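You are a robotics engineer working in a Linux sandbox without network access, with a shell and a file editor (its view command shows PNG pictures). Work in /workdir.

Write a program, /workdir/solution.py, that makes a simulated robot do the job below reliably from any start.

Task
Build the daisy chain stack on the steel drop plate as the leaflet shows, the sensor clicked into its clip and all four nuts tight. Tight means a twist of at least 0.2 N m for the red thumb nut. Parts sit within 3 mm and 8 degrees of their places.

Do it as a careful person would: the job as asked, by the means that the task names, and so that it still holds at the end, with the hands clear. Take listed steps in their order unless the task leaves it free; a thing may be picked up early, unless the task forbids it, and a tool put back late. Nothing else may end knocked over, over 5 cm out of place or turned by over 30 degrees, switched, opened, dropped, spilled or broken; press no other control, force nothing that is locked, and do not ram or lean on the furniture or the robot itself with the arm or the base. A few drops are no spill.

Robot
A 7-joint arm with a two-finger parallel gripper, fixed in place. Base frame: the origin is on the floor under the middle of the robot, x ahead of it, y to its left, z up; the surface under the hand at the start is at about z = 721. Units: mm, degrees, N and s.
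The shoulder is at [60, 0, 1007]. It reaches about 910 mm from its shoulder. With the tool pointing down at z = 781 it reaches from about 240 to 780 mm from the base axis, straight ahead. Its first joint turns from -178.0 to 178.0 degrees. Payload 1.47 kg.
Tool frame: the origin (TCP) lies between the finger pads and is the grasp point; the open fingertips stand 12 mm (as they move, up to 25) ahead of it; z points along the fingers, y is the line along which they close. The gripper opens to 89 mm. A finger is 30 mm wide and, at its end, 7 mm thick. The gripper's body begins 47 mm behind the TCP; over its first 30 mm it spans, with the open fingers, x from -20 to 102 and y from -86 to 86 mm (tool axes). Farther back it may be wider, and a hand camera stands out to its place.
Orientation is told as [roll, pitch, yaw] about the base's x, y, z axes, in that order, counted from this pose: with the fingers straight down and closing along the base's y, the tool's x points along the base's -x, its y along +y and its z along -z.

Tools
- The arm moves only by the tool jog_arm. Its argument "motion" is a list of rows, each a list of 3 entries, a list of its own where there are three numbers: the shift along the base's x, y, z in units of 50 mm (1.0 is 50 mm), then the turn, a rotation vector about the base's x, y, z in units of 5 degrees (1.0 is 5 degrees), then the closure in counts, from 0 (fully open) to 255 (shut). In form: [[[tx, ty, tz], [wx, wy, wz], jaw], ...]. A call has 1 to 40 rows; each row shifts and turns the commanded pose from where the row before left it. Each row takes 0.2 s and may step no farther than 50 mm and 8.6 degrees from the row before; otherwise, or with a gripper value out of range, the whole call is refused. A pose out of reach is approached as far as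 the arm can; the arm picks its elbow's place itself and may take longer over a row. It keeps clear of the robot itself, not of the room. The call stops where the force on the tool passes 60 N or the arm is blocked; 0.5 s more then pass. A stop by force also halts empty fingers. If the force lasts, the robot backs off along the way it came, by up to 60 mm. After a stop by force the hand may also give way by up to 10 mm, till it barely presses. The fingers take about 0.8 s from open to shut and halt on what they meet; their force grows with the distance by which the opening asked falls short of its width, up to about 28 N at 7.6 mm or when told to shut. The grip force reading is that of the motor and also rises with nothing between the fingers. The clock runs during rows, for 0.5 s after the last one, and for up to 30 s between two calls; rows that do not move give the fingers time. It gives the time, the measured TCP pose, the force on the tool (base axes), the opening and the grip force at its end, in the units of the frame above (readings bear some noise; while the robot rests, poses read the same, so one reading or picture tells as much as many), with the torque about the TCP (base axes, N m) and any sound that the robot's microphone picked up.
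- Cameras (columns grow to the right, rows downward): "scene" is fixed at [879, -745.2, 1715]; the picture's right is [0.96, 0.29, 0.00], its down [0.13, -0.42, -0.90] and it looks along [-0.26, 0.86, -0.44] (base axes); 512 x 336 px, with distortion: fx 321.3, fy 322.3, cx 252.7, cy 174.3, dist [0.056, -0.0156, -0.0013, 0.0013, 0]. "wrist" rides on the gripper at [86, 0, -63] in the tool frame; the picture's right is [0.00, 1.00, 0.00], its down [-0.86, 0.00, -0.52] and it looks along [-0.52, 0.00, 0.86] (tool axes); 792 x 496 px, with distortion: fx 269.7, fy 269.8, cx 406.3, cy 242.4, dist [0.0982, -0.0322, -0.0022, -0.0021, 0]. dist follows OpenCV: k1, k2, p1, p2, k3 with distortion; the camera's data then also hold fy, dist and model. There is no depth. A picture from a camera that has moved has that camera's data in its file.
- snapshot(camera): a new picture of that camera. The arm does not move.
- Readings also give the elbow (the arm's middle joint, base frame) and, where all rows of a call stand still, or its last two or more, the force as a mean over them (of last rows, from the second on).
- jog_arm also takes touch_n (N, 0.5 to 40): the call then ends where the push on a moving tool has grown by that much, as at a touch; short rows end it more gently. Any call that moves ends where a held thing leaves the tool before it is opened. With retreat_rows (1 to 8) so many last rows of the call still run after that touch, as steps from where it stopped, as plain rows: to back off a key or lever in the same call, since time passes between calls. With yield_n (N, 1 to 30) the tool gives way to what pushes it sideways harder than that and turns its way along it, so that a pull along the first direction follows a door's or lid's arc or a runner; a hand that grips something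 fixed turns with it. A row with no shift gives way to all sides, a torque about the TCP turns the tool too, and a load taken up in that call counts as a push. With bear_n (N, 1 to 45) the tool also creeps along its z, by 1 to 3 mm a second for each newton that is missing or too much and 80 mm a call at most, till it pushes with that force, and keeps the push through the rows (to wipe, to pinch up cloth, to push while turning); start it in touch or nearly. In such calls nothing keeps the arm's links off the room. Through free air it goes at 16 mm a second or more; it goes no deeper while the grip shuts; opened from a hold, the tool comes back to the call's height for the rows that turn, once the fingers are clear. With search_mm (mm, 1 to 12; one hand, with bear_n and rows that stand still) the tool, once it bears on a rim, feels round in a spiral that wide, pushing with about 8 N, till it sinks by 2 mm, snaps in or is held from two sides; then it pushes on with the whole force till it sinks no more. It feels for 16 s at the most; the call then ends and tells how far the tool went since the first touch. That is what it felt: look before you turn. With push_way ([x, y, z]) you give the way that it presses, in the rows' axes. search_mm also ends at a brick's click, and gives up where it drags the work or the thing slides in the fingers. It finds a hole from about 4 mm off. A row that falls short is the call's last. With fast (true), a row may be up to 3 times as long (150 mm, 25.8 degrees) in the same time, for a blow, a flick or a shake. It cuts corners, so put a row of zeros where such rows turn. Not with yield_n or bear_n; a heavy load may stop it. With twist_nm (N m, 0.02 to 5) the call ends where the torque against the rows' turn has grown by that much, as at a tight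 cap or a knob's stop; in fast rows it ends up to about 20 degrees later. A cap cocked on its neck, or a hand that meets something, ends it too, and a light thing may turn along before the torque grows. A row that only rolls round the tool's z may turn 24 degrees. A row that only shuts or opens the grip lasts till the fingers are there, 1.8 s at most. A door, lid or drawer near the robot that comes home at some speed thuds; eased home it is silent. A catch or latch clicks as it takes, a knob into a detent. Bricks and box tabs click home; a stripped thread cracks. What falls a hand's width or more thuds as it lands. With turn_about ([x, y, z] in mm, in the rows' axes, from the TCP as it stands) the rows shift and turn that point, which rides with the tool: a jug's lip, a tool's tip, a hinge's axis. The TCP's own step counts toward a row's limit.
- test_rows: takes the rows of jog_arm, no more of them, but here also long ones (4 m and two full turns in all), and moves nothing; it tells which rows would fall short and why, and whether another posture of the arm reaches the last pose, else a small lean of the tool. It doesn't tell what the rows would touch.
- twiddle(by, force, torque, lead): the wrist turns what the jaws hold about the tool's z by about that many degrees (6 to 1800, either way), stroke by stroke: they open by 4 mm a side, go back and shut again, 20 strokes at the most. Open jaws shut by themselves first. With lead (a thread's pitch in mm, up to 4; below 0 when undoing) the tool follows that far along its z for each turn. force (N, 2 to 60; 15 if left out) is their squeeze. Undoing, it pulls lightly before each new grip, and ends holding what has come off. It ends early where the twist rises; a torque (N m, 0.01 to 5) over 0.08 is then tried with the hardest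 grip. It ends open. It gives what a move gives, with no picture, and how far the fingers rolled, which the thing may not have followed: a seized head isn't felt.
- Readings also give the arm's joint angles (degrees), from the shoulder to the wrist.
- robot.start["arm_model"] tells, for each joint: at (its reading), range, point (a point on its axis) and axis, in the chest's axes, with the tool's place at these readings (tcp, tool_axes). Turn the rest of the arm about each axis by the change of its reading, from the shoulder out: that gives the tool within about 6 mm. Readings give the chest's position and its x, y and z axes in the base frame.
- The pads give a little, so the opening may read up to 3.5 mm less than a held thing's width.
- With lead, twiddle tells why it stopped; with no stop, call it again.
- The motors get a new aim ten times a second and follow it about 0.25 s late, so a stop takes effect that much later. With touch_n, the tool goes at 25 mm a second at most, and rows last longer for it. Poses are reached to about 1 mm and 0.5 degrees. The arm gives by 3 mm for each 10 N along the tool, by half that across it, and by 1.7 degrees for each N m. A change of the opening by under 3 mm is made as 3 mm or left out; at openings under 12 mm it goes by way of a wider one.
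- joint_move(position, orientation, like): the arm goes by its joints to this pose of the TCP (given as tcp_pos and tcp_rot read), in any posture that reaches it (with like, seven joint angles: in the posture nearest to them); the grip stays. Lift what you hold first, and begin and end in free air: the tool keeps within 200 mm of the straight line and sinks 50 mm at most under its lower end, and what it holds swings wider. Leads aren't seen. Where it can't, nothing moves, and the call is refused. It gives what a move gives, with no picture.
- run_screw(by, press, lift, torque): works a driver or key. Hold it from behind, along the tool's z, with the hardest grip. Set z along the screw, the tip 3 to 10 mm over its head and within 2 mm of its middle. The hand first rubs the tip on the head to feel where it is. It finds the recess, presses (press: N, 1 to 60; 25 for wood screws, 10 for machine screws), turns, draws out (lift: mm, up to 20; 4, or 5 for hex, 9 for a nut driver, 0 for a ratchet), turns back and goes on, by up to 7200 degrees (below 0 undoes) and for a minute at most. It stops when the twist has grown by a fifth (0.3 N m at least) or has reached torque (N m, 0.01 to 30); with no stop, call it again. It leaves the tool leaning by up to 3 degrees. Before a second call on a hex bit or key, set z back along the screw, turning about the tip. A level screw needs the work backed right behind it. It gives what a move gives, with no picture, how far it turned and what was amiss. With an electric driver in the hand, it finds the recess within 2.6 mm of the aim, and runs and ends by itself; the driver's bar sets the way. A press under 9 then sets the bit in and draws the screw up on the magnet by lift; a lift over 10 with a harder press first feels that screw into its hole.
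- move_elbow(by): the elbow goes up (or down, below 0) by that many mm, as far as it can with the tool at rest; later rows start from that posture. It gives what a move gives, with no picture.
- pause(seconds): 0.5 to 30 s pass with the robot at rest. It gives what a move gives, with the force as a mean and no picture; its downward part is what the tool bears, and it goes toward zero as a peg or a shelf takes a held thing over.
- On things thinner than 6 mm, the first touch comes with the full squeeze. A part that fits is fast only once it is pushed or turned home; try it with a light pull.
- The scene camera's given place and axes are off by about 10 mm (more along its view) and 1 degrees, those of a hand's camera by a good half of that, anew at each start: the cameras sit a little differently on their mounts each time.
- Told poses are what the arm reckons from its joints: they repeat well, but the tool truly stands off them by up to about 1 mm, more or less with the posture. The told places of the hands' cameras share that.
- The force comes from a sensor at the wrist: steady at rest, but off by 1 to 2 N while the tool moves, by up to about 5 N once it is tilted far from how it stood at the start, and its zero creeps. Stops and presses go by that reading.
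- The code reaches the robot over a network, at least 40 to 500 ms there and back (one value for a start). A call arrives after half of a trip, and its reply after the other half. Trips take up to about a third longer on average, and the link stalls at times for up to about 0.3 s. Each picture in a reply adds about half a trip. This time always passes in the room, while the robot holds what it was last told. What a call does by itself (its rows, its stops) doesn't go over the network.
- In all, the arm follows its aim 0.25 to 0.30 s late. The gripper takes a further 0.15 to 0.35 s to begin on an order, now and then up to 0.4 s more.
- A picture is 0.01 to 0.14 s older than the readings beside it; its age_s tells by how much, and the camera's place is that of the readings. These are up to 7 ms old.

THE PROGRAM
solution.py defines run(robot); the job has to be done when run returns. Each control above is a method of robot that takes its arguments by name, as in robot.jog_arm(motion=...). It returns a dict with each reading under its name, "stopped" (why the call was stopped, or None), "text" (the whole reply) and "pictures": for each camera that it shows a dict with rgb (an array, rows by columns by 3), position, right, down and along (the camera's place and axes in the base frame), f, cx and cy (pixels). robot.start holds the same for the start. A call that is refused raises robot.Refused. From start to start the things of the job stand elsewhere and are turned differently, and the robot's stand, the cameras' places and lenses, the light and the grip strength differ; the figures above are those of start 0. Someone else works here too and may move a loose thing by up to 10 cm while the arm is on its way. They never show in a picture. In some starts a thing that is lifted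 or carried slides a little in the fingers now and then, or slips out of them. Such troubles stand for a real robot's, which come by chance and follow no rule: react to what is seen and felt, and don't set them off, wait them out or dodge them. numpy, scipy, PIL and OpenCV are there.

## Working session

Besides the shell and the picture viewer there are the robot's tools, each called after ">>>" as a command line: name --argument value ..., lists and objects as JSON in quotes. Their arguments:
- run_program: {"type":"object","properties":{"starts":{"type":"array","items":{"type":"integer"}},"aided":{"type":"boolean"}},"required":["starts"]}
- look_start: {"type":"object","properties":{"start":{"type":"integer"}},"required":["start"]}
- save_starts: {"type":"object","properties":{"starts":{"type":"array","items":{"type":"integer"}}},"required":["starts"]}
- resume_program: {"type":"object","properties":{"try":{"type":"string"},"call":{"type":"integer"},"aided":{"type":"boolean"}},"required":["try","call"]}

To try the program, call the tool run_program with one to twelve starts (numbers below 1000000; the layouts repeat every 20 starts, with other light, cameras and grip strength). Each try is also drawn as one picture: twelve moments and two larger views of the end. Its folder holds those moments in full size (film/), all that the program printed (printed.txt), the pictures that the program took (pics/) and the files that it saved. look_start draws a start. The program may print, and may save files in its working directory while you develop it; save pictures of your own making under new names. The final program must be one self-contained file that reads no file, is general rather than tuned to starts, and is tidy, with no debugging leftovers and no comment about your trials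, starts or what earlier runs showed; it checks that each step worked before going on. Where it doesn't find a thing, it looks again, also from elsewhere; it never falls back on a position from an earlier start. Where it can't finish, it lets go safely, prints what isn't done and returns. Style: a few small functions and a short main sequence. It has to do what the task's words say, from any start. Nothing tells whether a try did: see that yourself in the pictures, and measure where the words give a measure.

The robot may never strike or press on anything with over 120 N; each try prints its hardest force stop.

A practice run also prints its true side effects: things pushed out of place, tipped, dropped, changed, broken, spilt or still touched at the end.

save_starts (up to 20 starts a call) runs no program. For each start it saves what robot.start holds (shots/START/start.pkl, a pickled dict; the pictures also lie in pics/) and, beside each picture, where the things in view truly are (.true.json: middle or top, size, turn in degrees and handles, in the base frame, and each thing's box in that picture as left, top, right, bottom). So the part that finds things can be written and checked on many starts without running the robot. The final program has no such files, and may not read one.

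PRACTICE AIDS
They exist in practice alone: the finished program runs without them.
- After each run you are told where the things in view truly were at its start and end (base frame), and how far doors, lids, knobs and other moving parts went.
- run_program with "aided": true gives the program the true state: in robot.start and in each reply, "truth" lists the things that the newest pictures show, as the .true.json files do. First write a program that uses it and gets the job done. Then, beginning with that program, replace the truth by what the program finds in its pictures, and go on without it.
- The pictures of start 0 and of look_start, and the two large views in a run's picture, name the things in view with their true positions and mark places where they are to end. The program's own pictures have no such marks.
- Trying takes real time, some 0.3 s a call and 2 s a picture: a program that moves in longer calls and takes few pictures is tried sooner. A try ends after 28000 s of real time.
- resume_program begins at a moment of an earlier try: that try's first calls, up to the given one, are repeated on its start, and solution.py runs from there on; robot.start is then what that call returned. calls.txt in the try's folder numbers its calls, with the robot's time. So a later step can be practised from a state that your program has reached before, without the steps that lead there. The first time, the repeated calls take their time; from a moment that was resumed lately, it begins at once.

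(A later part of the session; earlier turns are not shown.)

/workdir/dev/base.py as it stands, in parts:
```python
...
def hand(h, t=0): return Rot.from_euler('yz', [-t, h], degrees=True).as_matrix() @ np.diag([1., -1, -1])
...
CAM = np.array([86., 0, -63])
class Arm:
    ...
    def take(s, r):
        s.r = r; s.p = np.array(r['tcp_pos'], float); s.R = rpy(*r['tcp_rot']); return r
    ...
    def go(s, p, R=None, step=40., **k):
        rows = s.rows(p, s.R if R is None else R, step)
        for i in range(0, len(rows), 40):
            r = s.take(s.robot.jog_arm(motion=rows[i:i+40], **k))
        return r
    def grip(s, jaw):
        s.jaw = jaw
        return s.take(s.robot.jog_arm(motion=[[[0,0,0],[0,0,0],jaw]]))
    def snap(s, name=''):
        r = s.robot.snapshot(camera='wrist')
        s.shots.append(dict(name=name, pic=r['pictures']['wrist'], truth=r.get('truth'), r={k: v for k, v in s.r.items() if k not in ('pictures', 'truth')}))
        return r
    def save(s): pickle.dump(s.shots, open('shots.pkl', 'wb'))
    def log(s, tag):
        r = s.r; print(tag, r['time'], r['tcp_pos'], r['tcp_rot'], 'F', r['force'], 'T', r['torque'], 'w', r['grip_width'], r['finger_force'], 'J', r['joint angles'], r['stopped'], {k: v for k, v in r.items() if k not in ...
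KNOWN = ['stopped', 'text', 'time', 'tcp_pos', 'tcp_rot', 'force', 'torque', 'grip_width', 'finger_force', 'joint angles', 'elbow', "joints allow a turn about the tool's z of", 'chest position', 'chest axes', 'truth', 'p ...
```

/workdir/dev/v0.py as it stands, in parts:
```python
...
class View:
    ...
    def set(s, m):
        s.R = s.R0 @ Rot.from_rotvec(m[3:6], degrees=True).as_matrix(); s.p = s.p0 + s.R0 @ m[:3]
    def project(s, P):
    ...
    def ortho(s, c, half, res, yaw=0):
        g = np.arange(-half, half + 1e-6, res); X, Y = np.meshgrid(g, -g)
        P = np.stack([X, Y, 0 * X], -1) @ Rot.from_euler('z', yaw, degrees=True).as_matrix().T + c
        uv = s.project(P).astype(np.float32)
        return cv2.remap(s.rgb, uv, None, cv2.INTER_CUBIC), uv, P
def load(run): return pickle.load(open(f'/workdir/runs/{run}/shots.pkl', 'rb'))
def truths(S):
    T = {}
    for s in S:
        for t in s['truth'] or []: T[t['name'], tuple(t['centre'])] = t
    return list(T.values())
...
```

View /tmp/a.png

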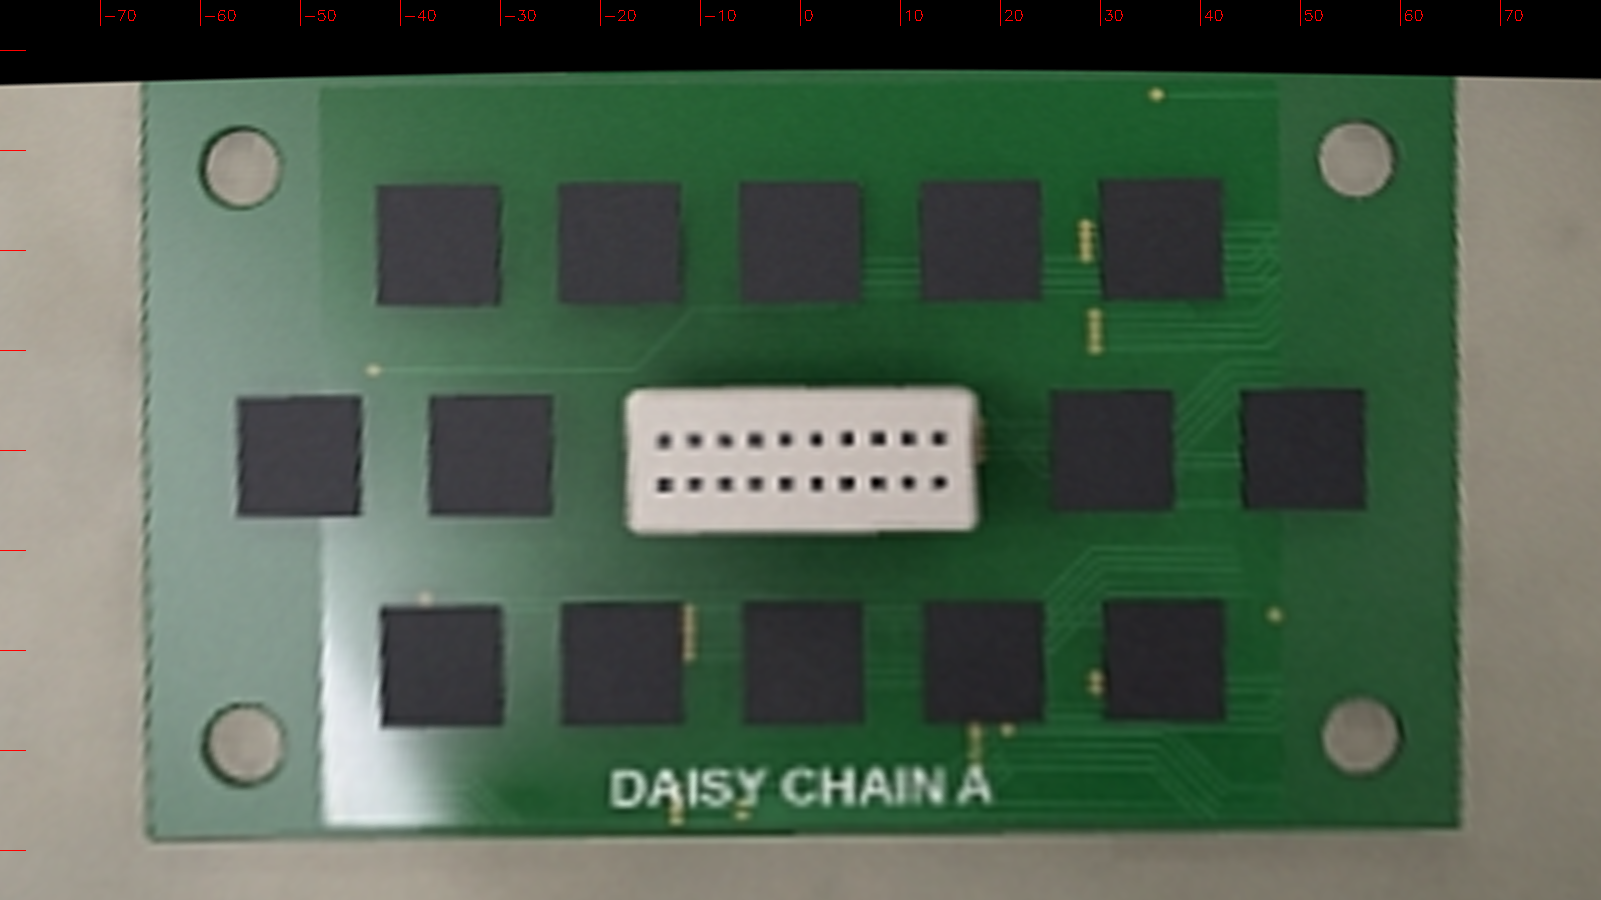

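View /tmp/b.png

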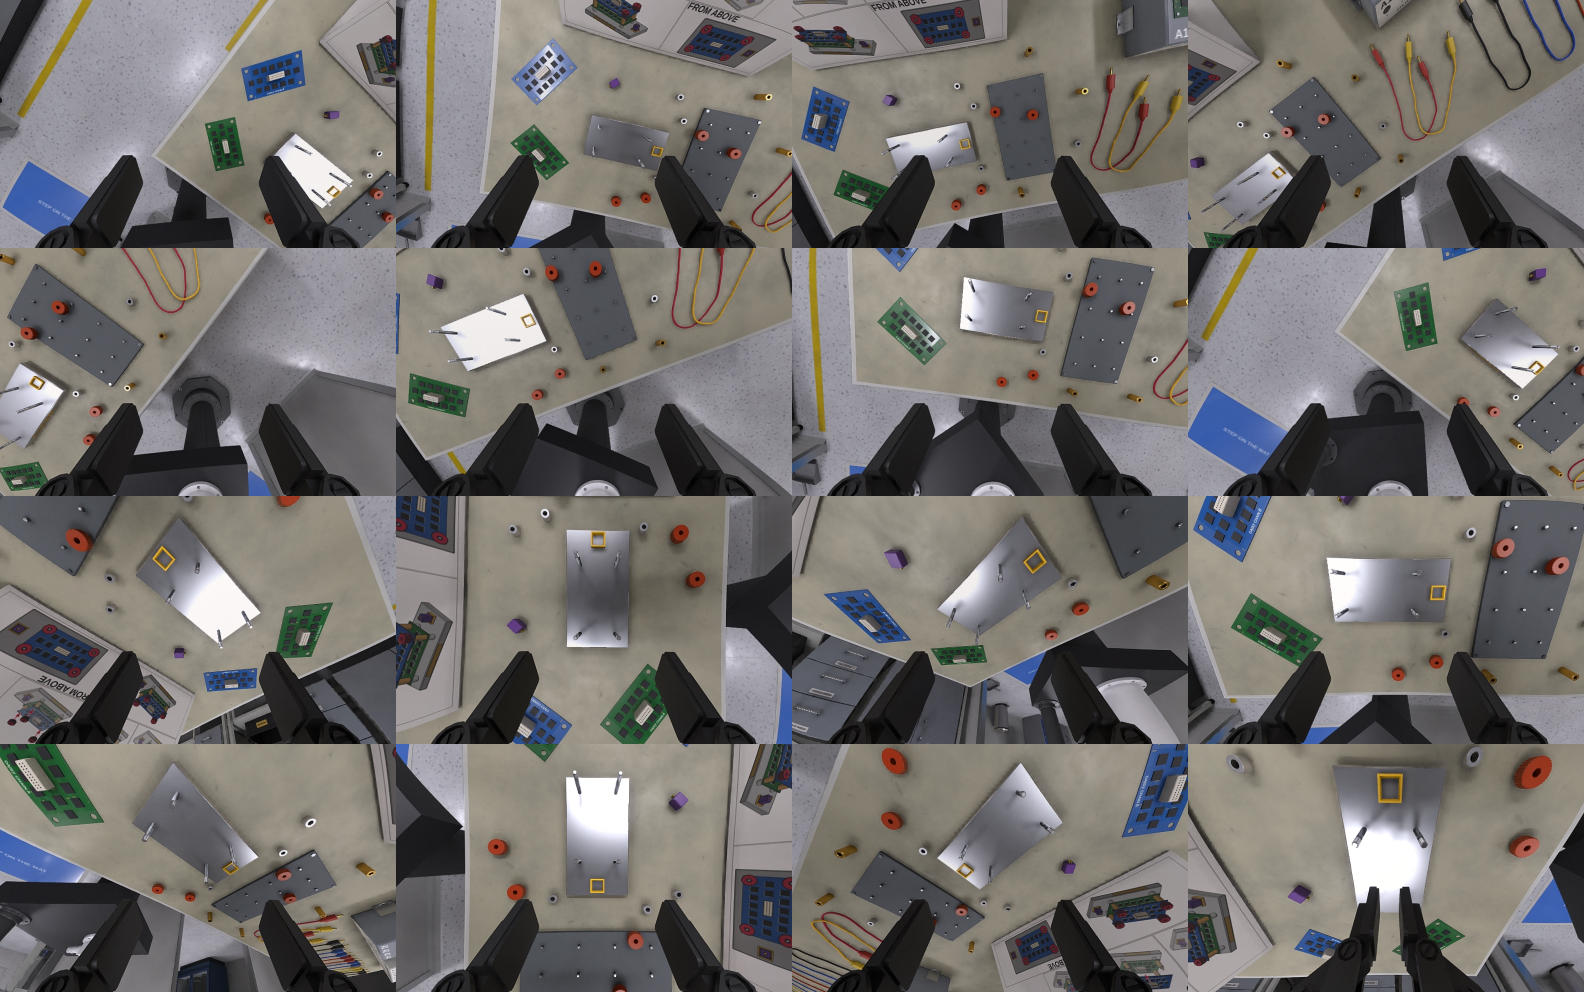

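```bash
cd /workdir && cat > dev/v1.py <<'E'
from v0 import *
from scipy.ndimage import map_coordinates
def box(x, y, z0, z1, a, b): return ('box', x, y, z0, z1, a / 2, b / 2)
def rod(x, y, z0, z1, d): return ('rod', x, y, z0, z1, d / 2, d / 2)
def outline(solids, eye, step=1.5):
    P, T, I = [], [], []
    def line(a, b):
        a, b = np.array(a, float), np.array(b, float); L = np.linalg.norm(b - a)
        if L > 3:
            t = np.linspace(1.5, L - 1.5, int(min(L / step, 40)))[:, None] / L
            P.append(a + t * (b - a)); T.append(0 * t + (b - a) / L); I.extend([k] * len(t))
    for k, (kind, x, y, z0, z1, a, b) in enumerate(solids):
        levels = (z0, z1) if z1 - z0 > 3 else (z1,)
        if kind == 'box':
            c = [(x + a, y + b), (x - a, y + b), (x - a, y - b), (x + a, y - b)]
            for i in range(4):
                for z in levels: line((*c[i - 1], z), (*c[i], z))
        else:
            w = np.linspace(0, 2 * np.pi, int(max(16, 6.3 * a / step)), endpoint=False)
            for z in levels:
                P.append(np.c_[x + a * np.cos(w), y + a * np.sin(w), z + 0 * w]); T.append(np.c_[-np.sin(w), np.cos(w), 0 * w]); I.extend([k] * len(w))
            d = np.hypot(eye[0] - x, eye[1] - y)
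            w = np.arctan2(eye[1] - y, eye[0] - x) + np.array([1, -1]) * np.arccos(min(1, a / d))
            c = zip(x + a * np.cos(w), y + a * np.sin(w)) if d > a else []
        for q in c: line((*q, z0), (*q, z1))
    P, T = np.vstack(P), np.vstack(T)
    ok = ~hidden(solids, P, eye)
    return P[ok], T[ok], np.array(I)[ok]
def hidden(solids, P, eye):
    out = np.zeros(len(P), bool); D = eye - P + 1e-9
    for kind, x, y, z0, z1, a, b in solids:
        if z1 - z0 < 1: continue
        O = P - [x, y, (z0 + z1) / 2]; h = np.array([a, b, (z1 - z0) / 2]) - .05
        lo, hi = (-np.sign(D) * h - O) / D, (np.sign(D) * h - O) / D
        if kind == 'rod':
            dd = (D[:, :2]**2).sum(1); m = -(O * D)[:, :2].sum(1) / dd
            w = m * m - ((O[:, :2]**2).sum(1) - h[0]**2) / dd
            w = np.sign(w) * np.sqrt(abs(w))
            lo[:, 0] = lo[:, 1] = m - w; hi[:, 0] = hi[:, 1] = m + w
        out |= np.maximum(lo.max(1), 0) < hi.min(1)
    return out
def sample(img, uv): return cv2.remap(img, uv.astype(np.float32), None, cv2.INTER_CUBIC, borderMode=cv2.BORDER_REPLICATE)
def measure(v, solids, R, t, reach):
    P, T, I = outline(solids, (v.p - t) @ R); P = P @ R.T + t; T = T @ R.T
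    uv = v.project(P); J = np.stack([v.project(P + e * .1) - uv for e in np.eye(3)], -1) * 10
    tan = np.einsum('nij,nj->ni', J, T); L = np.linalg.norm(tan, axis=1) + 1e-9
    ok = ((uv > 5) & (uv < [787, 491])).all(1) & (L > .3 * np.linalg.norm(J, axis=(1, 2)) / 1.4) & ((uv[:, 1] < 280) | (abs(uv[:, 0] - 400) < 85))
    P, uv, J, tan, I = P[ok], uv[ok], J[ok], tan[ok] / L[ok, None], I[ok]
    if len(P) < 8: return None
    n = tan[:, ::-1] * [1, -1]
    s = np.arange(-reach - 1, reach + 1.1, .5)
    if not hasattr(v, 'img'): v.img = cv2.GaussianBlur(v.rgb.astype(np.float32), (0, 0), .6)
    prof = sum(sample(v.img, (uv + k * tan)[:, None] + s[:, None] * n[:, None]) for k in (-1, 0, 1)) / 3
    g = np.linalg.norm(prof[:, 2:] - prof[:, :-2], axis=2); s = s[2:-2]
    a, b, c = g[:, :-2], g[:, 1:-1], g[:, 2:]
    k = (np.sqrt(b) * (b >= a) * (b >= c) * np.exp(-(s / reach)**2)).argmax(1); i = np.arange(len(k))
    a, b, c = a[i, k], b[i, k], c[i, k]
    off = s[k] + .25 * np.clip((c - a) / (2 * b - a - c + 1e-6), -1, 1)
    w = (b >= a) * (b >= c) * b**2 / (b**2 + 12**2)
    return P, np.einsum('ni,nij->nj', n, J), off, w, uv, n, I
def fit(V, objs, reaches=(6, 4, 3, 2, 2, 2), mount=None, jitter=None):
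    """objs: [solids, R, t, sigma]"""
    N = 6 * (len(objs) + 1 + len(V)); x = np.zeros(N); k = np.array([1, 1, 1, *[np.pi / 180] * 3])
    sig = np.concatenate([o[3] for o in objs] + [mount if mount is not None else np.zeros(6)] + [jitter if jitter is not None else np.zeros(6)] * len(V)) + 1e-4
    m0 = View.mount.copy(); a = 6 * len(objs)
    for reach in reaches:
        H = np.diag(sig**-2.); b = -H @ x; Q = np.zeros((len(objs), len(V))); E = []
        for i, o in enumerate(objs):
            for j, v in enumerate(V):
                m = measure(v, o[0], o[1], o[2], reach)
                if m is None: Q[i, j] = np.nan; continue
                P, g, off, w = m[:4]
                w = w / (1 + (off / (reach / 4))**2); Q[i, j] = w.mean(); E.append(off[m[3] > .5])
                C = -np.c_[g @ v.R, np.cross(P - v.p, g) @ v.R] * k
                J = np.c_[np.c_[g, np.cross(P - o[2], g)] * k, C, C]
                ix = np.r_[6 * i:6 * i + 6, a:a + 6, a + 6 + 6 * j:a + 12 + 6 * j]
                H[np.ix_(ix, ix)] += J.T @ (J * w[:, None]); b[ix] += J.T @ (w * off)
        d = np.linalg.solve(H, b); x += d
        for i, o in enumerate(objs):
            o[2] = o[2] + d[6 * i:6 * i + 3]; o[1] = Rot.from_rotvec(d[6 * i + 3:6 * i + 6], degrees=True).as_matrix() @ o[1]
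        View.mount = m0 + x[a:a + 6]
        for j, v in enumerate(V): v.set(View.mount + x[a + 6 + 6 * j:a + 12 + 6 * j])
    fit.jit = x[a + 6:].reshape(-1, 6); fit.err = np.median(abs(np.concatenate(E))) if E else 9
    return Q
def rz(a): return Rot.from_euler('z', a, degrees=True).as_matrix()
def yaw(R): return np.degrees(np.arctan2(R[1, 0], R[0, 0]))
CH = [(x, y) for x in (-36, -18, 0, 18, 36) for y in (-21, 21)] + [(x, 0) for x in (-50, -31, 31, 50)]
HO = [(x, y) for x in (-56, 56) for y in (-29, 29)]
BOARD = [box(0, 0, 0, 1.6, 132, 77), box(0, 0, 1.6, 16.6, 32, 13)] + [box(x, y, 2.2, 2.2, 12, 12) for x, y in CH] + [rod(x, y, 1.6, 1.6, 8) for x, y in HO]
def draw(v, objs, sc=4, pad=15):
    im = cv2.resize(v.rgb[..., ::-1], None, fx=sc, fy=sc, interpolation=cv2.INTER_CUBIC); U = []
    for o in objs:
        m = measure(v, o[0], o[1], o[2], 2)
        if m is None: continue
        U.append(m[4])
        for u in m[4]: cv2.circle(im, tuple(int(a) for a in ((u + .5) * sc - .5) * 16), 14, (255, 0, 255), -1, cv2.LINE_AA, 4)
    if not U: return im
    U = np.vstack(U); a = np.maximum(U.min(0) - pad, 0).astype(int) * sc; b = (U.max(0) + pad).astype(int) * sc
    return im[a[1]:b[1], a[0]:b[0]]
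def sheet(ims, out, cols=4, size=(400, 300)):
    L = []
    for i in ims:
        s = min(size[0] / i.shape[1], size[1] / i.shape[0]); i = cv2.resize(i, (int(i.shape[1] * s), int(i.shape[0] * s)), interpolation=cv2.INTER_AREA if s < 1 else cv2.INTER_CUBIC)
        c = np.zeros((size[1], size[0], 3), np.uint8); c[:i.shape[0], :i.shape[1]] = i; L.append(c)
    while len(L) % cols: L.append(L[0] * 0)
    cv2.imwrite(out, np.vstack([np.hstack(L[i:i + cols]) for i in range(0, len(L), cols)]))
def tobj(t, model, sig=(5, 5, 5, 0, 0, 3)): return [model, rz(t['yaw']), np.array([*t['centre'][:2], t['foot_top_z'][0]]), np.array(sig, float)]
M0 = {0: [0.74, 1.26, 5.43, 0.81, 0.27, -0.35], 3: [6.3, -3.86, -0.7, 0.49, 0.23, 0.19], 6: [2.53, 5.52, 6.84, 0.42, -0.29, 0.45], 10: [-4.04, 0.33, -5.65, -0.1, 0.43, -0.45]}
if __name__ == '__main__':
  ims = []
  for st in M0:
    S = load(f'003_start{st}'); T = truths(S); View.mount = np.array(M0[st])
    V = [View(s['pic']) for s in S if s['name'] in ('survey', 'orbit')]
    pl = [t for t in T if 'drop' in t['name']][0]
    objs = [tobj(t, BOARD) for t in T if 'board' in t['name']]; t0 = [o[2] for o in objs]
    for jit in (None, np.array([.3, .3, .3, .05, .05, .05])):
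        Q = fit(V, objs, mount=np.array([8, 8, 8, 1, 1, 1.]), jitter=jit)
        print(st, View.mount, fit.err.round(3), [o[2] - t for o, t in zip(objs, t0)])
    print(np.nanmean(Q, 1), fit.jit.std(0))
    if st == 0:
        c = np.array([*pl['centre'][:2], pl['foot_top_z'][0]])
        for h in (14, 20, 61):
            im = np.mean([v.ortho(c + [0, 0, h], 110, .2, pl['yaw'])[0] for v in V[8:]], 0).astype(np.uint8)[230:870, :, ::-1]
            ims.append(im)
        ims.append(V[11].ortho(c + [0, 0, 14], 110, .2, pl['yaw'])[0][230:870, :, ::-1])
  sheet(ims, '/tmp/a.png', 2, (880, 512))
E
cd dev; python3 v1.py
```

```text
0 [ 1.37  1.45  5.4   0.82  0.2  -0.32] 0.296 [array([-0.2 ,  0.25, -0.11]), array([-0.33,  1.19, -0.14])]
0 [ 1.01  1.62  5.8   0.86  0.26 -0.32] 0.226 [array([ 0.17,  0.06, -0.14]), array([-0.26,  0.66, -0.17])]
[0.61 0.65] [0.14 0.09 0.13 0.02 0.02 0.02]
3 [ 6.19 -4.12 -0.17  0.47  0.26  0.18] 0.257 [array([ 0.26, -0.13, -1.3 ]), array([-0.34, -0.43, -0.86])]
3 [ 6.12 -3.85 -0.16  0.52  0.26  0.23] 0.197 [array([ 0.56, -0.1 , -1.29]), array([-0.31, -0.28, -0.81])]
[0.58 0.69] [0.1  0.11 0.15 0.01 0.03 0.01]
6 [ 2.66  5.18  6.64  0.31 -0.3   0.45] 0.293 [array([-0.21, -1.03, -0.18]), array([-0.14, -1.5 , -0.23])]
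6 [ 2.77  5.95  6.37  0.42 -0.31  0.43] 0.226 [array([-0.04, -1.16,  0.45]), array([-0.44, -1.49,  0.33])]
[0.65 0.63] [0.12 0.1  0.15 0.02 0.02 0.02]
10 [-4.17  0.39 -5.98 -0.13  0.46 -0.44] 0.285 [array([-1.04,  0.06, -0.42]), array([-0.76,  0.1 , -0.83])]
10 [-3.84  0.17 -5.78 -0.15  0.43 -0.45] 0.212 [array([-0.75, -0.  , -0.71]), array([-0.75, -0.11, -1.05])]
[0.6  0.61] [0.07 0.05 0.1  0.02 0.02 0.01]
```

View /tmp/a.png

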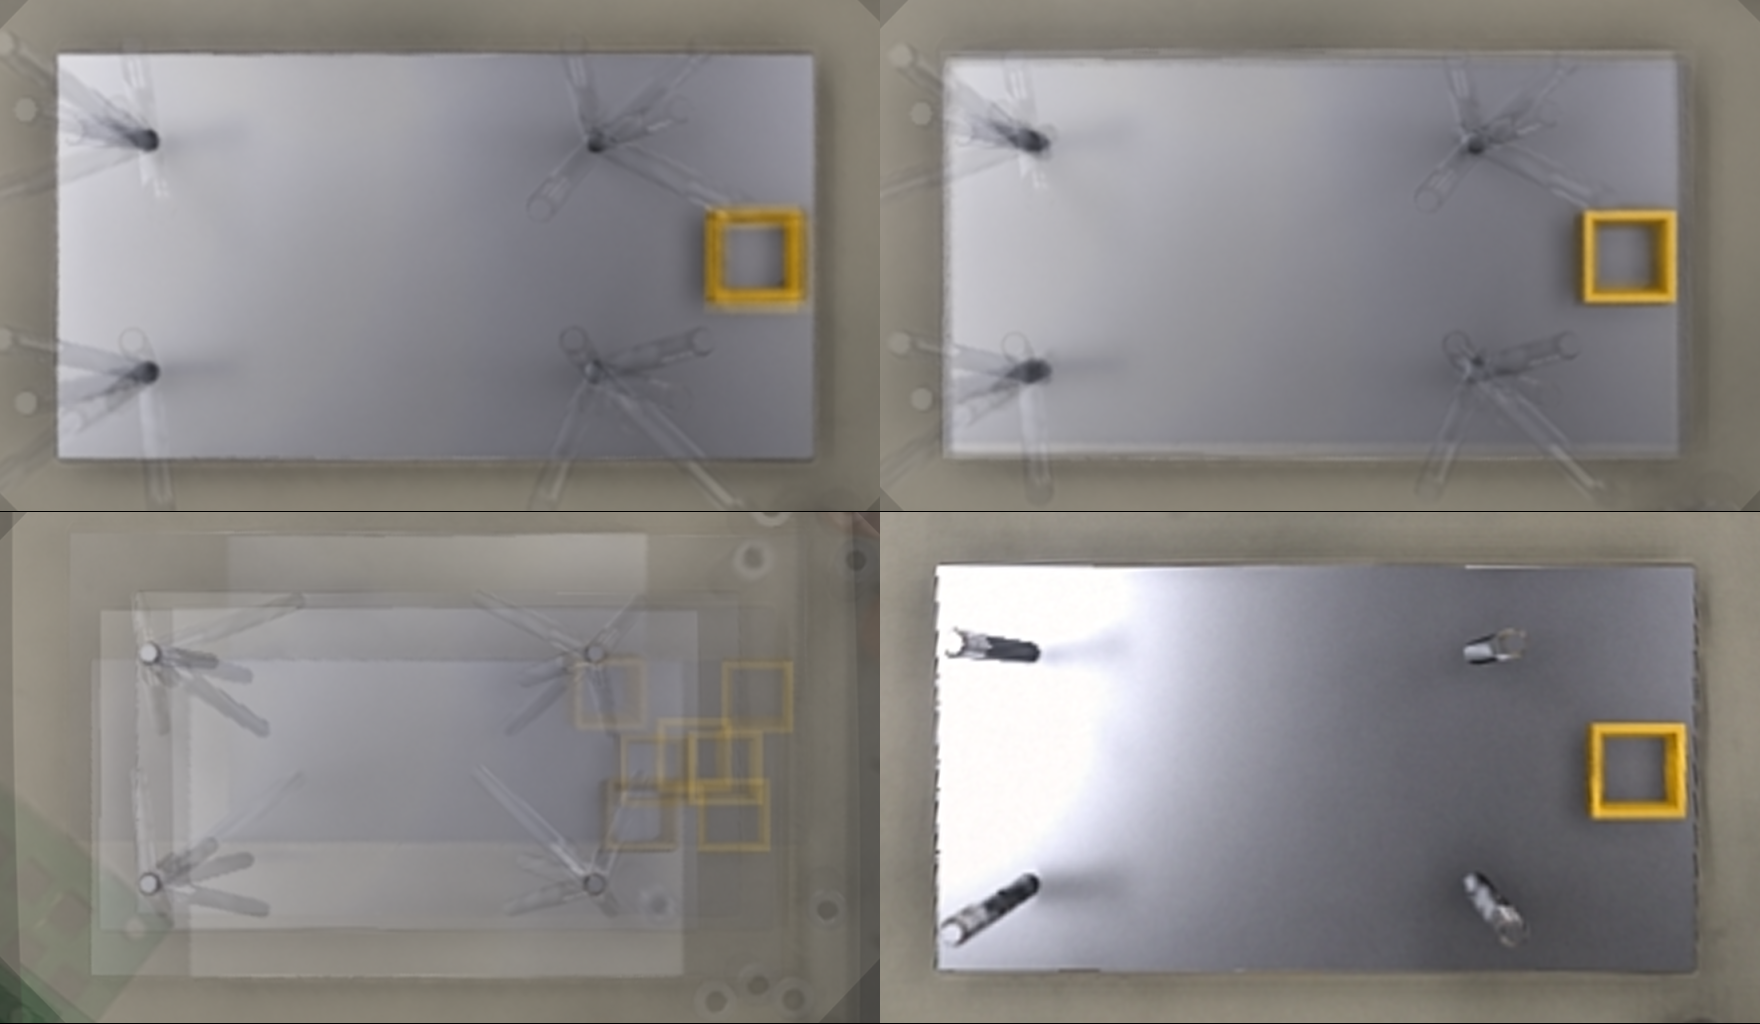

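```bash
cd /workdir/dev && cat > /tmp/a.py <<'E'
import sys; sys.path.insert(0,'.')
from v1 import *
def plate(p):
    L,W,cx,co,ci,ch,px,d,dt,zt,L2,W2=p
    return [box(0,0,14,14,L,W),box(0,0,0.01,0.01,L2,W2),box(cx,0,14,ch,co,co),box(cx,0,ch,ch,ci,ci)]+[s for x,y in HO for s in (rod(px+x,y,14,zt-3,d),rod(px+x,y,zt,zt,dt))]
p=np.array([189,101.5,78.6,22.8,17,20,-16,6,4.8,60.6,191,103])
ims=[];ims2=[]
for st in M0:
    S = load(f'003_start{st}'); T = truths(S); View.mount = np.array(M0[st])
    V = [View(s['pic']) for s in S if s['name'] in ('survey', 'orbit')]
    pl = [t for t in T if 'drop' in t['name']][0]
    PL=plate(p); del PL[1]
    objs = [tobj(pl,PL)]+[tobj(t, BOARD) for t in T if 'board' in t['name']]; t0 = [o[2] for o in objs]
    Q = fit(V, objs, mount=np.array([8, 8, 8, 1, 1, 1.]), jitter=np.array([.3, .3, .3, .05, .05, .05]))
    print(st, View.mount, fit.err.round(3), [o[2] - t for o, t in zip(objs, t0)],yaw(objs[0][1])-pl['yaw'])
    R,t=objs[0][1:3]; V=V[8:]
    for nm,sub in (('top',PL[:1]),('clip',PL[1:3]),*[('post',PL[3+2*k:5+2*k]) for k in range(4)],('tips',PL[4::2])):
        o=[sub,R,t,np.array([2,2,2,0,0,0.])]; fit(V,[o],(2,2,2,2))
        g=[]
        for k in range(min(2,len(sub))):
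            e=[]
            for v in V:
                m=measure(v,sub,o[1],o[2],2)
                if m is None: continue
                P,G,off,w,uv,n,I=m; q=(P-o[2])@R-[*sub[k][1:3],0]; q[:,2]=0
                if sub[k][0]=='box': q=q*(abs(q)>np.array([*sub[k][5:],1])-.01)
                q/=np.linalg.norm(q,axis=1,keepdims=True)+1e-9
                s=((q@R.T)*G).sum(1); ok=(I==k)&(w>.5)
                e+=list(np.c_[off/(s+1e-9),abs(q[:,0])][ok])
            e=np.array(e); g+=[2*np.median(e[e[:,1]>.7,0]),2*np.median(e[e[:,1]<.7,0])]
        print('  ',nm,(o[2]-t)@R,np.array(g))
    tz=[s for s in S if s['name']=='jaw210'][0]
    for s in S:
        if any(k in s['name'] for k in('nut','spacer','sensor')):
            v=View(s['pic']); c=min([np.array(t['centre']) for t in T if t['name']==s['name']],key=lambda c:np.linalg.norm(c-v.p))
            if st in(0,3): ims.append(v.ortho(c,22,.25)[0][...,::-1])
            if st==0:
                W=[View(a['pic']) for a in S]; W=[w for w in W if (abs(w.project(c[None])[0]-[396,150])<[360,130]).all()]
                w=max(W,key=lambda w:np.hypot(*(w.p-c)[:2])**1.3/np.linalg.norm(w.p-c)**3); u=w.project(c[None])[0].astype(int)
                ims2.append(w.rgb[max(0,u[1]-30):u[1]+30,u[0]-30:u[0]+30,::-1][::-1,::-1])
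sheet(ims+ims2,'/tmp/a.png',8,(200,200))
E
python3 /tmp/a.py; grep -h ^touch ../runs/003_start{0,3,6,10}/printed.txt | cut -c1-45
```

```text
0 [ 0.82  1.58  5.89  0.85  0.28 -0.31] 0.291 [array([-0.71,  0.46,  0.39]), array([ 0.14,  0.06, -0.33]), array([-0.22,  0.64, -0.28])] 0.01172285620006619
   top [-0.17 -0.03 -0.32] [-0.  -0.1]
   clip [ 0.04 -0.02 -0.37] [-0.12 -0.26  1.41  1.34]
   post [-0.06 -0.    0.34] [-0.17 -0.49  0.26 -0.62]
   post [-0.21  0.01  0.48] [-0.08 -0.54 -0.25 -0.86]
   post [-0.08  0.27  0.44] [-0.45 -0.42 -0.15  0.02]
   post [-0.29 -0.17  0.85] [-0.09 -0.34 -0.45  0.39]
   tips [-0.29  0.23 -0.14] [ 0.03 -0.68 -0.68 -0.66]
3 [ 6.13 -3.88  0.12  0.53  0.24  0.26] 0.269 [array([ 0.64,  0.05, -0.31]), array([ 0.71, -0.01, -1.37]), array([-0.26, -0.17, -0.84])] -0.42350087703059813
   top [ 0.19  0.05 -0.  ] [ 0.09 -0.11]
   clip [ 0.12  0.01 -0.29] [-0.04  0.01  1.3   1.08]
   post [-0.04  0.04  0.22] [-0.13 -0.67 -0.78 -0.86]
   post [-0.09  0.04  0.46] [-0.01 -0.42 -0.29 -0.81]
   post [-0.24  0.1   0.89] [ 0.07  0.04 -0.63  0.53]
   post [-0.24 -0.18  0.96] [-0.47  0.03 -0.64 -0.49]
   tips [-0.21  0.28 -0.45] [-0.49 -0.72 -0.5  -0.46]
6 [ 2.63  5.64  6.53  0.41 -0.31  0.44] 0.321 [array([ 0.14, -0.54,  0.94]), array([ 0.03, -0.99,  0.13]), array([-0.27, -1.31,  0.02])] -0.2630099376914643
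   top [ 0.11 -0.03 -0.2 ] [0.13 0.01]
   clip [ 0.29 -0.04 -0.37] [-0.14 -0.24  1.39  1.29]
   post [ 0.19 -0.01  0.46] [-0.07 -0.53 -0.52 -0.69]
   post [-0.14  0.11  0.33] [-0.01 -0.61  0.11 -0.07]
   post [0.05 0.14 0.68] [ 0.02 -0.18 -0.22 -0.23]
   post [-0.14 -0.11  0.55] [-0.2  -0.23 -0.13 -0.41]
   tips [-0.32  0.14 -0.33] [-0.25 -0.68 -0.32 -0.22]
10 [-3.92 -0.   -5.63 -0.15  0.44 -0.42] 0.303 [array([-0.72, -0.34, -0.49]), array([-0.49,  0.12, -0.77]), array([-0.44, -0.04, -1.22])] -0.2616489702100324
   top [-0.2  -0.17 -0.11] [0.03 0.  ]
   clip [ 0.16 -0.05 -0.48] [-0.05 -0.19  1.4   1.29]
   post [0.15 0.07 0.81] [-0.08 -0.43 -0.39 -0.78]
   post [-0.31  0.05  0.46] [-0.12 -0.43 -0.45 -0.56]
   post [-0.04  0.26  0.54] [-0.22  0.26 -0.11 -0.21]
   post [-0.32  0.07  1.19] [-0.17 -0.27 -0.61 -0.29]
   tips [-0.09  0.48 -0.12] [-0.31  0.11 -0.32 -0.15]
touch255 118.0 [347.7, 399.9, 759.6] [0.1, -0
touch210 123.1 [347.0, 400.1, 760.6] [0.1, -0
touch180 128.6 [346.4, 400.0, 760.4] [-0.1, 0
touch150 134.3 [346.8, 400.1, 759.7] [0.0, -0
touch120 139.7 [347.0, 400.2, 758.8] [0.0, -0
touch255 147.7 [342.1, 523.7, 751.3] [0.1, 0.
touch210 154.9 [341.7, 524.3, 752.4] [0.2, -0
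touch180 161.9 [342.0, 524.2, 752.2] [0.1, -0
touch150 169.2 [342.1, 524.2, 751.3] [-0.2, 0
touch120 176.4 [341.7, 524.3, 750.1] [0.1, -0
touch255 127.3 [470.2, 248.7, 766.0] [-0.1, 0
touch210 132.7 [470.2, 249.5, 766.8] [0.3, 0.
touch180 138.1 [470.6, 249.7, 766.6] [-0.1, 0
touch150 143.4 [470.5, 248.9, 766.0] [0.1, 0.
touch120 149.2 [470.0, 249.6, 764.8] [-0.3, -
touch255 123.8 [398.7, 443.1, 749.9] [-0.2, 0
touch210 129.5 [399.8, 443.5, 750.8] [-0.2, 0
touch180 135.2 [400.2, 443.3, 750.7] [0.1, -0
touch150 141.6 [400.2, 443.3, 749.9] [0.1, -0
touch120 148.1 [399.7, 443.5, 748.7] [0.1, -0
```

View /tmp/a.png

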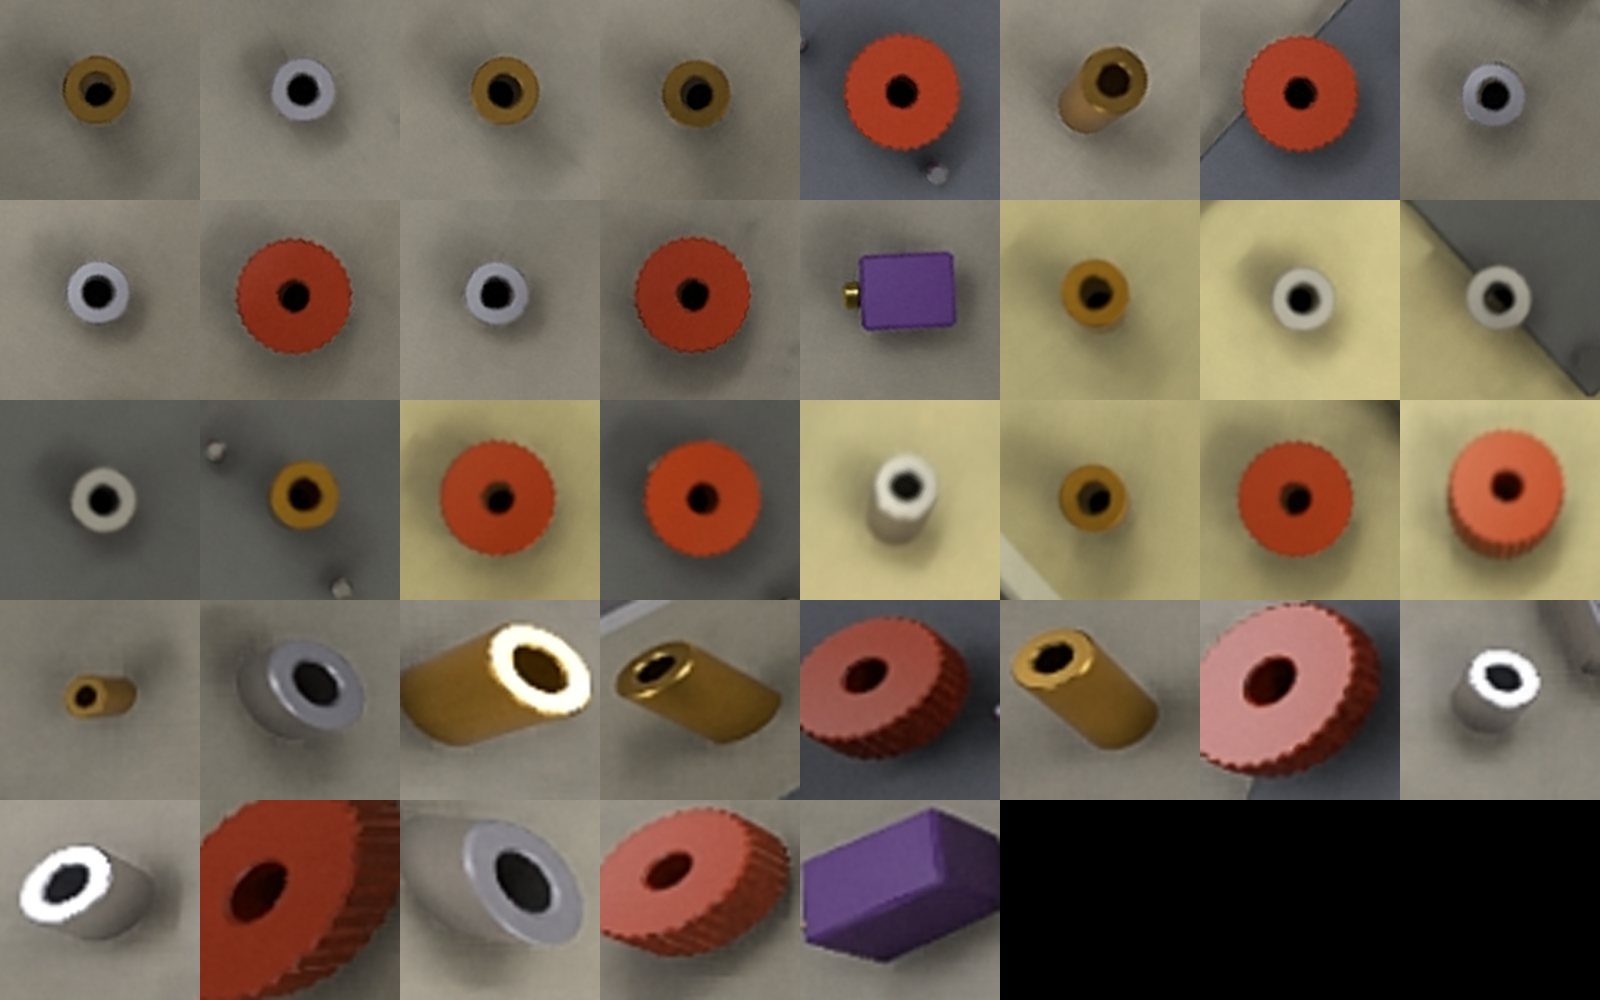

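```bash
cd /workdir && python3 - <<'E'
import re
s=open('dev/base.py').read()
s=s.replace("""r = s.r; print(tag, r['time'], r['tcp_pos'], r['tcp_rot'], 'F', r['force'], 'T', r['torque'], 'w', r['grip_width'], r['finger_force'], 'J', r['joint angles'], r['stopped'], {k: v for k, v in r.items() if k not in KNOWN})""",
"""r = s.r; print(tag, r['time'], r['tcp_pos'], r['tcp_rot'], 'F', r['force'], 'T', r['torque'], 'w', r['grip_width'], r['finger_force'], {k: str(v).replace('the force on the tool changed by as much as was asked; the commanded pose now lies on the row\\'s line, as far along as the tool got', 'touch') for k, v in r.items() if k not in KNOWN} or '')""")
s+='''
import builtins
def print(*a):
    with open('log.txt','a') as f: builtins.print(*a,file=f)
'''
open('dev/base.py','w').write(s)
v=open('dev/v0.py').read().split('def load')[0]+open('dev/v1.py').read().replace('from v0 import *','').split('M0 =')[0]
v+='''
POSTS=[np.array([x-16,y,0.]) for x,y in HO]
PLATE=[box(0,0,14,14,189,101.5),box(78.75,0,14,19.8,22.7,22.7),box(78.75,0,19.8,19.8,18.3,18.3)]+[s for x,y,_ in POSTS for s in (rod(x,y,14,58,5.8),rod(x,y,60.6,60.6,4.4))]
SILVER=[rod(0,0,0,12,13.8),rod(0,0,12,12,7)]
BRASS=[rod(0,0,0,24,13.8),rod(0,0,24,24,7)]
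NUT=[rod(0,0,5,15,24.2),rod(0,0,15,15,6.8)]
SENSOR=[box(0,0,0,20,16,16),rod(0,0,20,24,5.5)]
MODELS={'short silver spacer':SILVER,'long brass spacer':BRASS,'red thumb nut':NUT,'green daisy chain board':BOARD,'blue daisy chain board':BOARD,'steel drop plate':PLATE}
def jaw(w): return int(np.clip(255*(1-w/88.7),0,255))
UP=np.array([0,0,1.])
class X(Arm):
    def view(s,n=''): r=s.snap(n); s.T=r['truth']; return View(r['pictures']['wrist'])
    def over(s,c,R,h=165,back=25,side=0):
        s.go(c+UP*h+R[:,0]*back+R[:,1]*side-R@CAM,R); return s.view()
    def loc(s,t,R,h=165,back=25):
        o=tobj(t,MODELS[t['name']]); V=[s.over(o[2],R,h,back,k) for k in(50,-50,0)]
        Q=fit(V,[o]); print('loc',t['name'],o[2],yaw(o[1]).round(2),Q); return o
    def step(s,d,n=1,**k): return s.take(s.robot.jog_arm(motion=[[(np.array(d)/50/n).tolist(),[0,0,0],s.jaw]]*n,**k))
'''
open('dev/xlib.py','w').write(s+v)
E
cat dev/xlib.py > solution.py; cat >> solution.py <<'E'
def run(robot):
    a = X(robot); View.mount=np.array([0.82,1.58,5.89,0.85,0.28,-0.31]); T=robot.start['truth']
    get=lambda n:[t for t in T if n in t['name']]
    R=hand(47)
    pl=a.loc(get('drop')[0],R,200,60)
    a.go(pl[2]+UP*110,R); p0=a.p.copy()
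    for d in ([.2,0,0],)*8+([0,.3,0],)*6+([0,-.3,0],)*6+([0,0,-.3],)*4:
        a.step(d); print(d,a.p-p0,a.r['tcp_rot'])
    for n in (1,5,20):
      for k in range(3):
        for d in (20,-20):
            a.step([0,0,d],n); print(n,d,a.p-p0,a.r['tcp_rot'])
    for k in range(3):
        a.take(robot.pause(seconds=1)); print('pause',a.p-p0,a.r['tcp_rot'])
    for k in range(8):
        a.step([0,0,-1]); print(a.p-p0,a.r['tcp_rot'],a.r['joint angles'])
    o=a.loc(get('silver')[0],R)
    a.grip(jaw(30)); a.go(o[2]+UP*50,R); a.go(o[2]+UP*28,R,step=5); a.log('at'); print(o[2])
    a.grip(255); a.log('grip'); off=(o[2]-a.p)@a.R; print('off',off)
    a.go(a.p+UP*80,R); a.log('up'); v=a.view('held')
    h=[SILVER,np.eye(3),a.p+a.R@off,np.array([2,2,2,0,0,0.])]; print(fit([v],[h]),(h[2]-a.p)@a.R); off[1]=0
    post=pl[2]+pl[1]@POSTS[2]
    for e in (0,0.7,-0.7,1.4,-1.4,2,-2,3,-3):
        p=post-R@off+R[:,0]*e
        a.go(p+UP*66,R,step=15); a.go(p+UP*64,R); print('e',e,(a.p+a.R@off-post)@R)
        a.step([0,0,-12],12,touch_n=3); a.log('  down'); print('   ',(a.p+a.R@off-post)@R)
        a.step([0,0,(p[2]+66-a.p[2])],3)
    v=a.view('held');h=[SILVER,np.eye(3),a.p+a.R@off,np.array([2,2,2,0,0,0.])]; print(fit([v],[h]),(h[2]-a.p)@a.R)
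    a.go(p+UP*62,R)
    a.step([0,0,0],5,bear_n=8,search_mm=5); a.log('search'); print('   ',(a.p+a.R@off-post)@R)
    v=a.view('held')
    a.save()
E
```

```text
(no output)
```

>>> run_program --starts '[0]' --aided true

```text
start 0: the program ran to its end; ended at 151 s after 112 calls; force stops 0; side effects: ds short is still touched; picture: runs/004_start0/film.png
truly, at the start (base frame, mm): long brass spacer middle [501.0, 48.0, 733.0], turned -11.0 degrees; short silver spacer middle [384.0, 263.0, 727.0], turned -134.0 degrees; long brass spacer middle [672.0, 185.0, 733.0], turned 96.0 degrees; short silver spacer middle [521.0, 422.0, 727.0], turned 19.0 degrees; long brass spacer middle [669.0, 334.0, 733.0], turned 76.0 degrees; short silver spacer middle [505.0, 367.0, 727.0], turned 122.0 degrees; long brass spacer middle [390.0, 141.0, 733.0], turned -80.0 degrees; green daisy chain board middle [160.0, 468.0, 729.0], turned -82.0 degrees; blue daisy chain board middle [278.0, 623.0, 729.0], turned 11.0 degrees; red thumb nut middle [523.0, 319.0, 735.0], turned 55.0 degrees; red thumb nut middle [264.0, 258.0, 729.0], turned -124.0 degrees; red thumb nut middle [336.0, 230.0, 729.0], turned 4.0 degrees; red thumb nut middle [568.0, 243.0, 735.0], turned -75.0 degrees; purple shock sensor middle [404.0, 525.0, 729.0], turned -177.0 degrees; steel drop plate middle [360.0, 387.0, 751.0], turned -43.0 degrees
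truly, at the end (base frame, mm): long brass spacer middle [501.0, 48.0, 733.0], turned -11.0 degrees; short silver spacer middle [368.0, 338.0, 741.0], turned -133.0 degrees; long brass spacer middle [672.0, 185.0, 733.0], turned 96.0 degrees; short silver spacer middle [505.0, 367.0, 727.0], turned 122.0 degrees; long brass spacer middle [390.0, 141.0, 733.0], turned -80.0 degrees; green daisy chain board middle [160.0, 468.0, 729.0], turned -82.0 degrees; blue daisy chain board middle [278.0, 623.0, 729.0], turned 11.0 degrees; red thumb nut middle [523.0, 319.0, 735.0], turned 55.0 degrees; red thumb nut middle [264.0, 258.0, 729.0], turned -124.0 degrees; red thumb nut middle [336.0, 230.0, 729.0], turned 4.0 degrees; red thumb nut middle [568.0, 243.0, 735.0], turned -75.0 degrees; steel drop plate middle [360.0, 387.0, 751.0], turned -43.0 degrees; daisy chain stack leaflet middle [585.0, 604.0, 854.0], turned -45.0 degrees; red test lead middle [625.0, 41.0, 723.0]; red banana plug middle [728.0, 147.0, 727.0], turned -48.0 degrees; yellow test lead middle [653.0, 1.0, 724.0]
```

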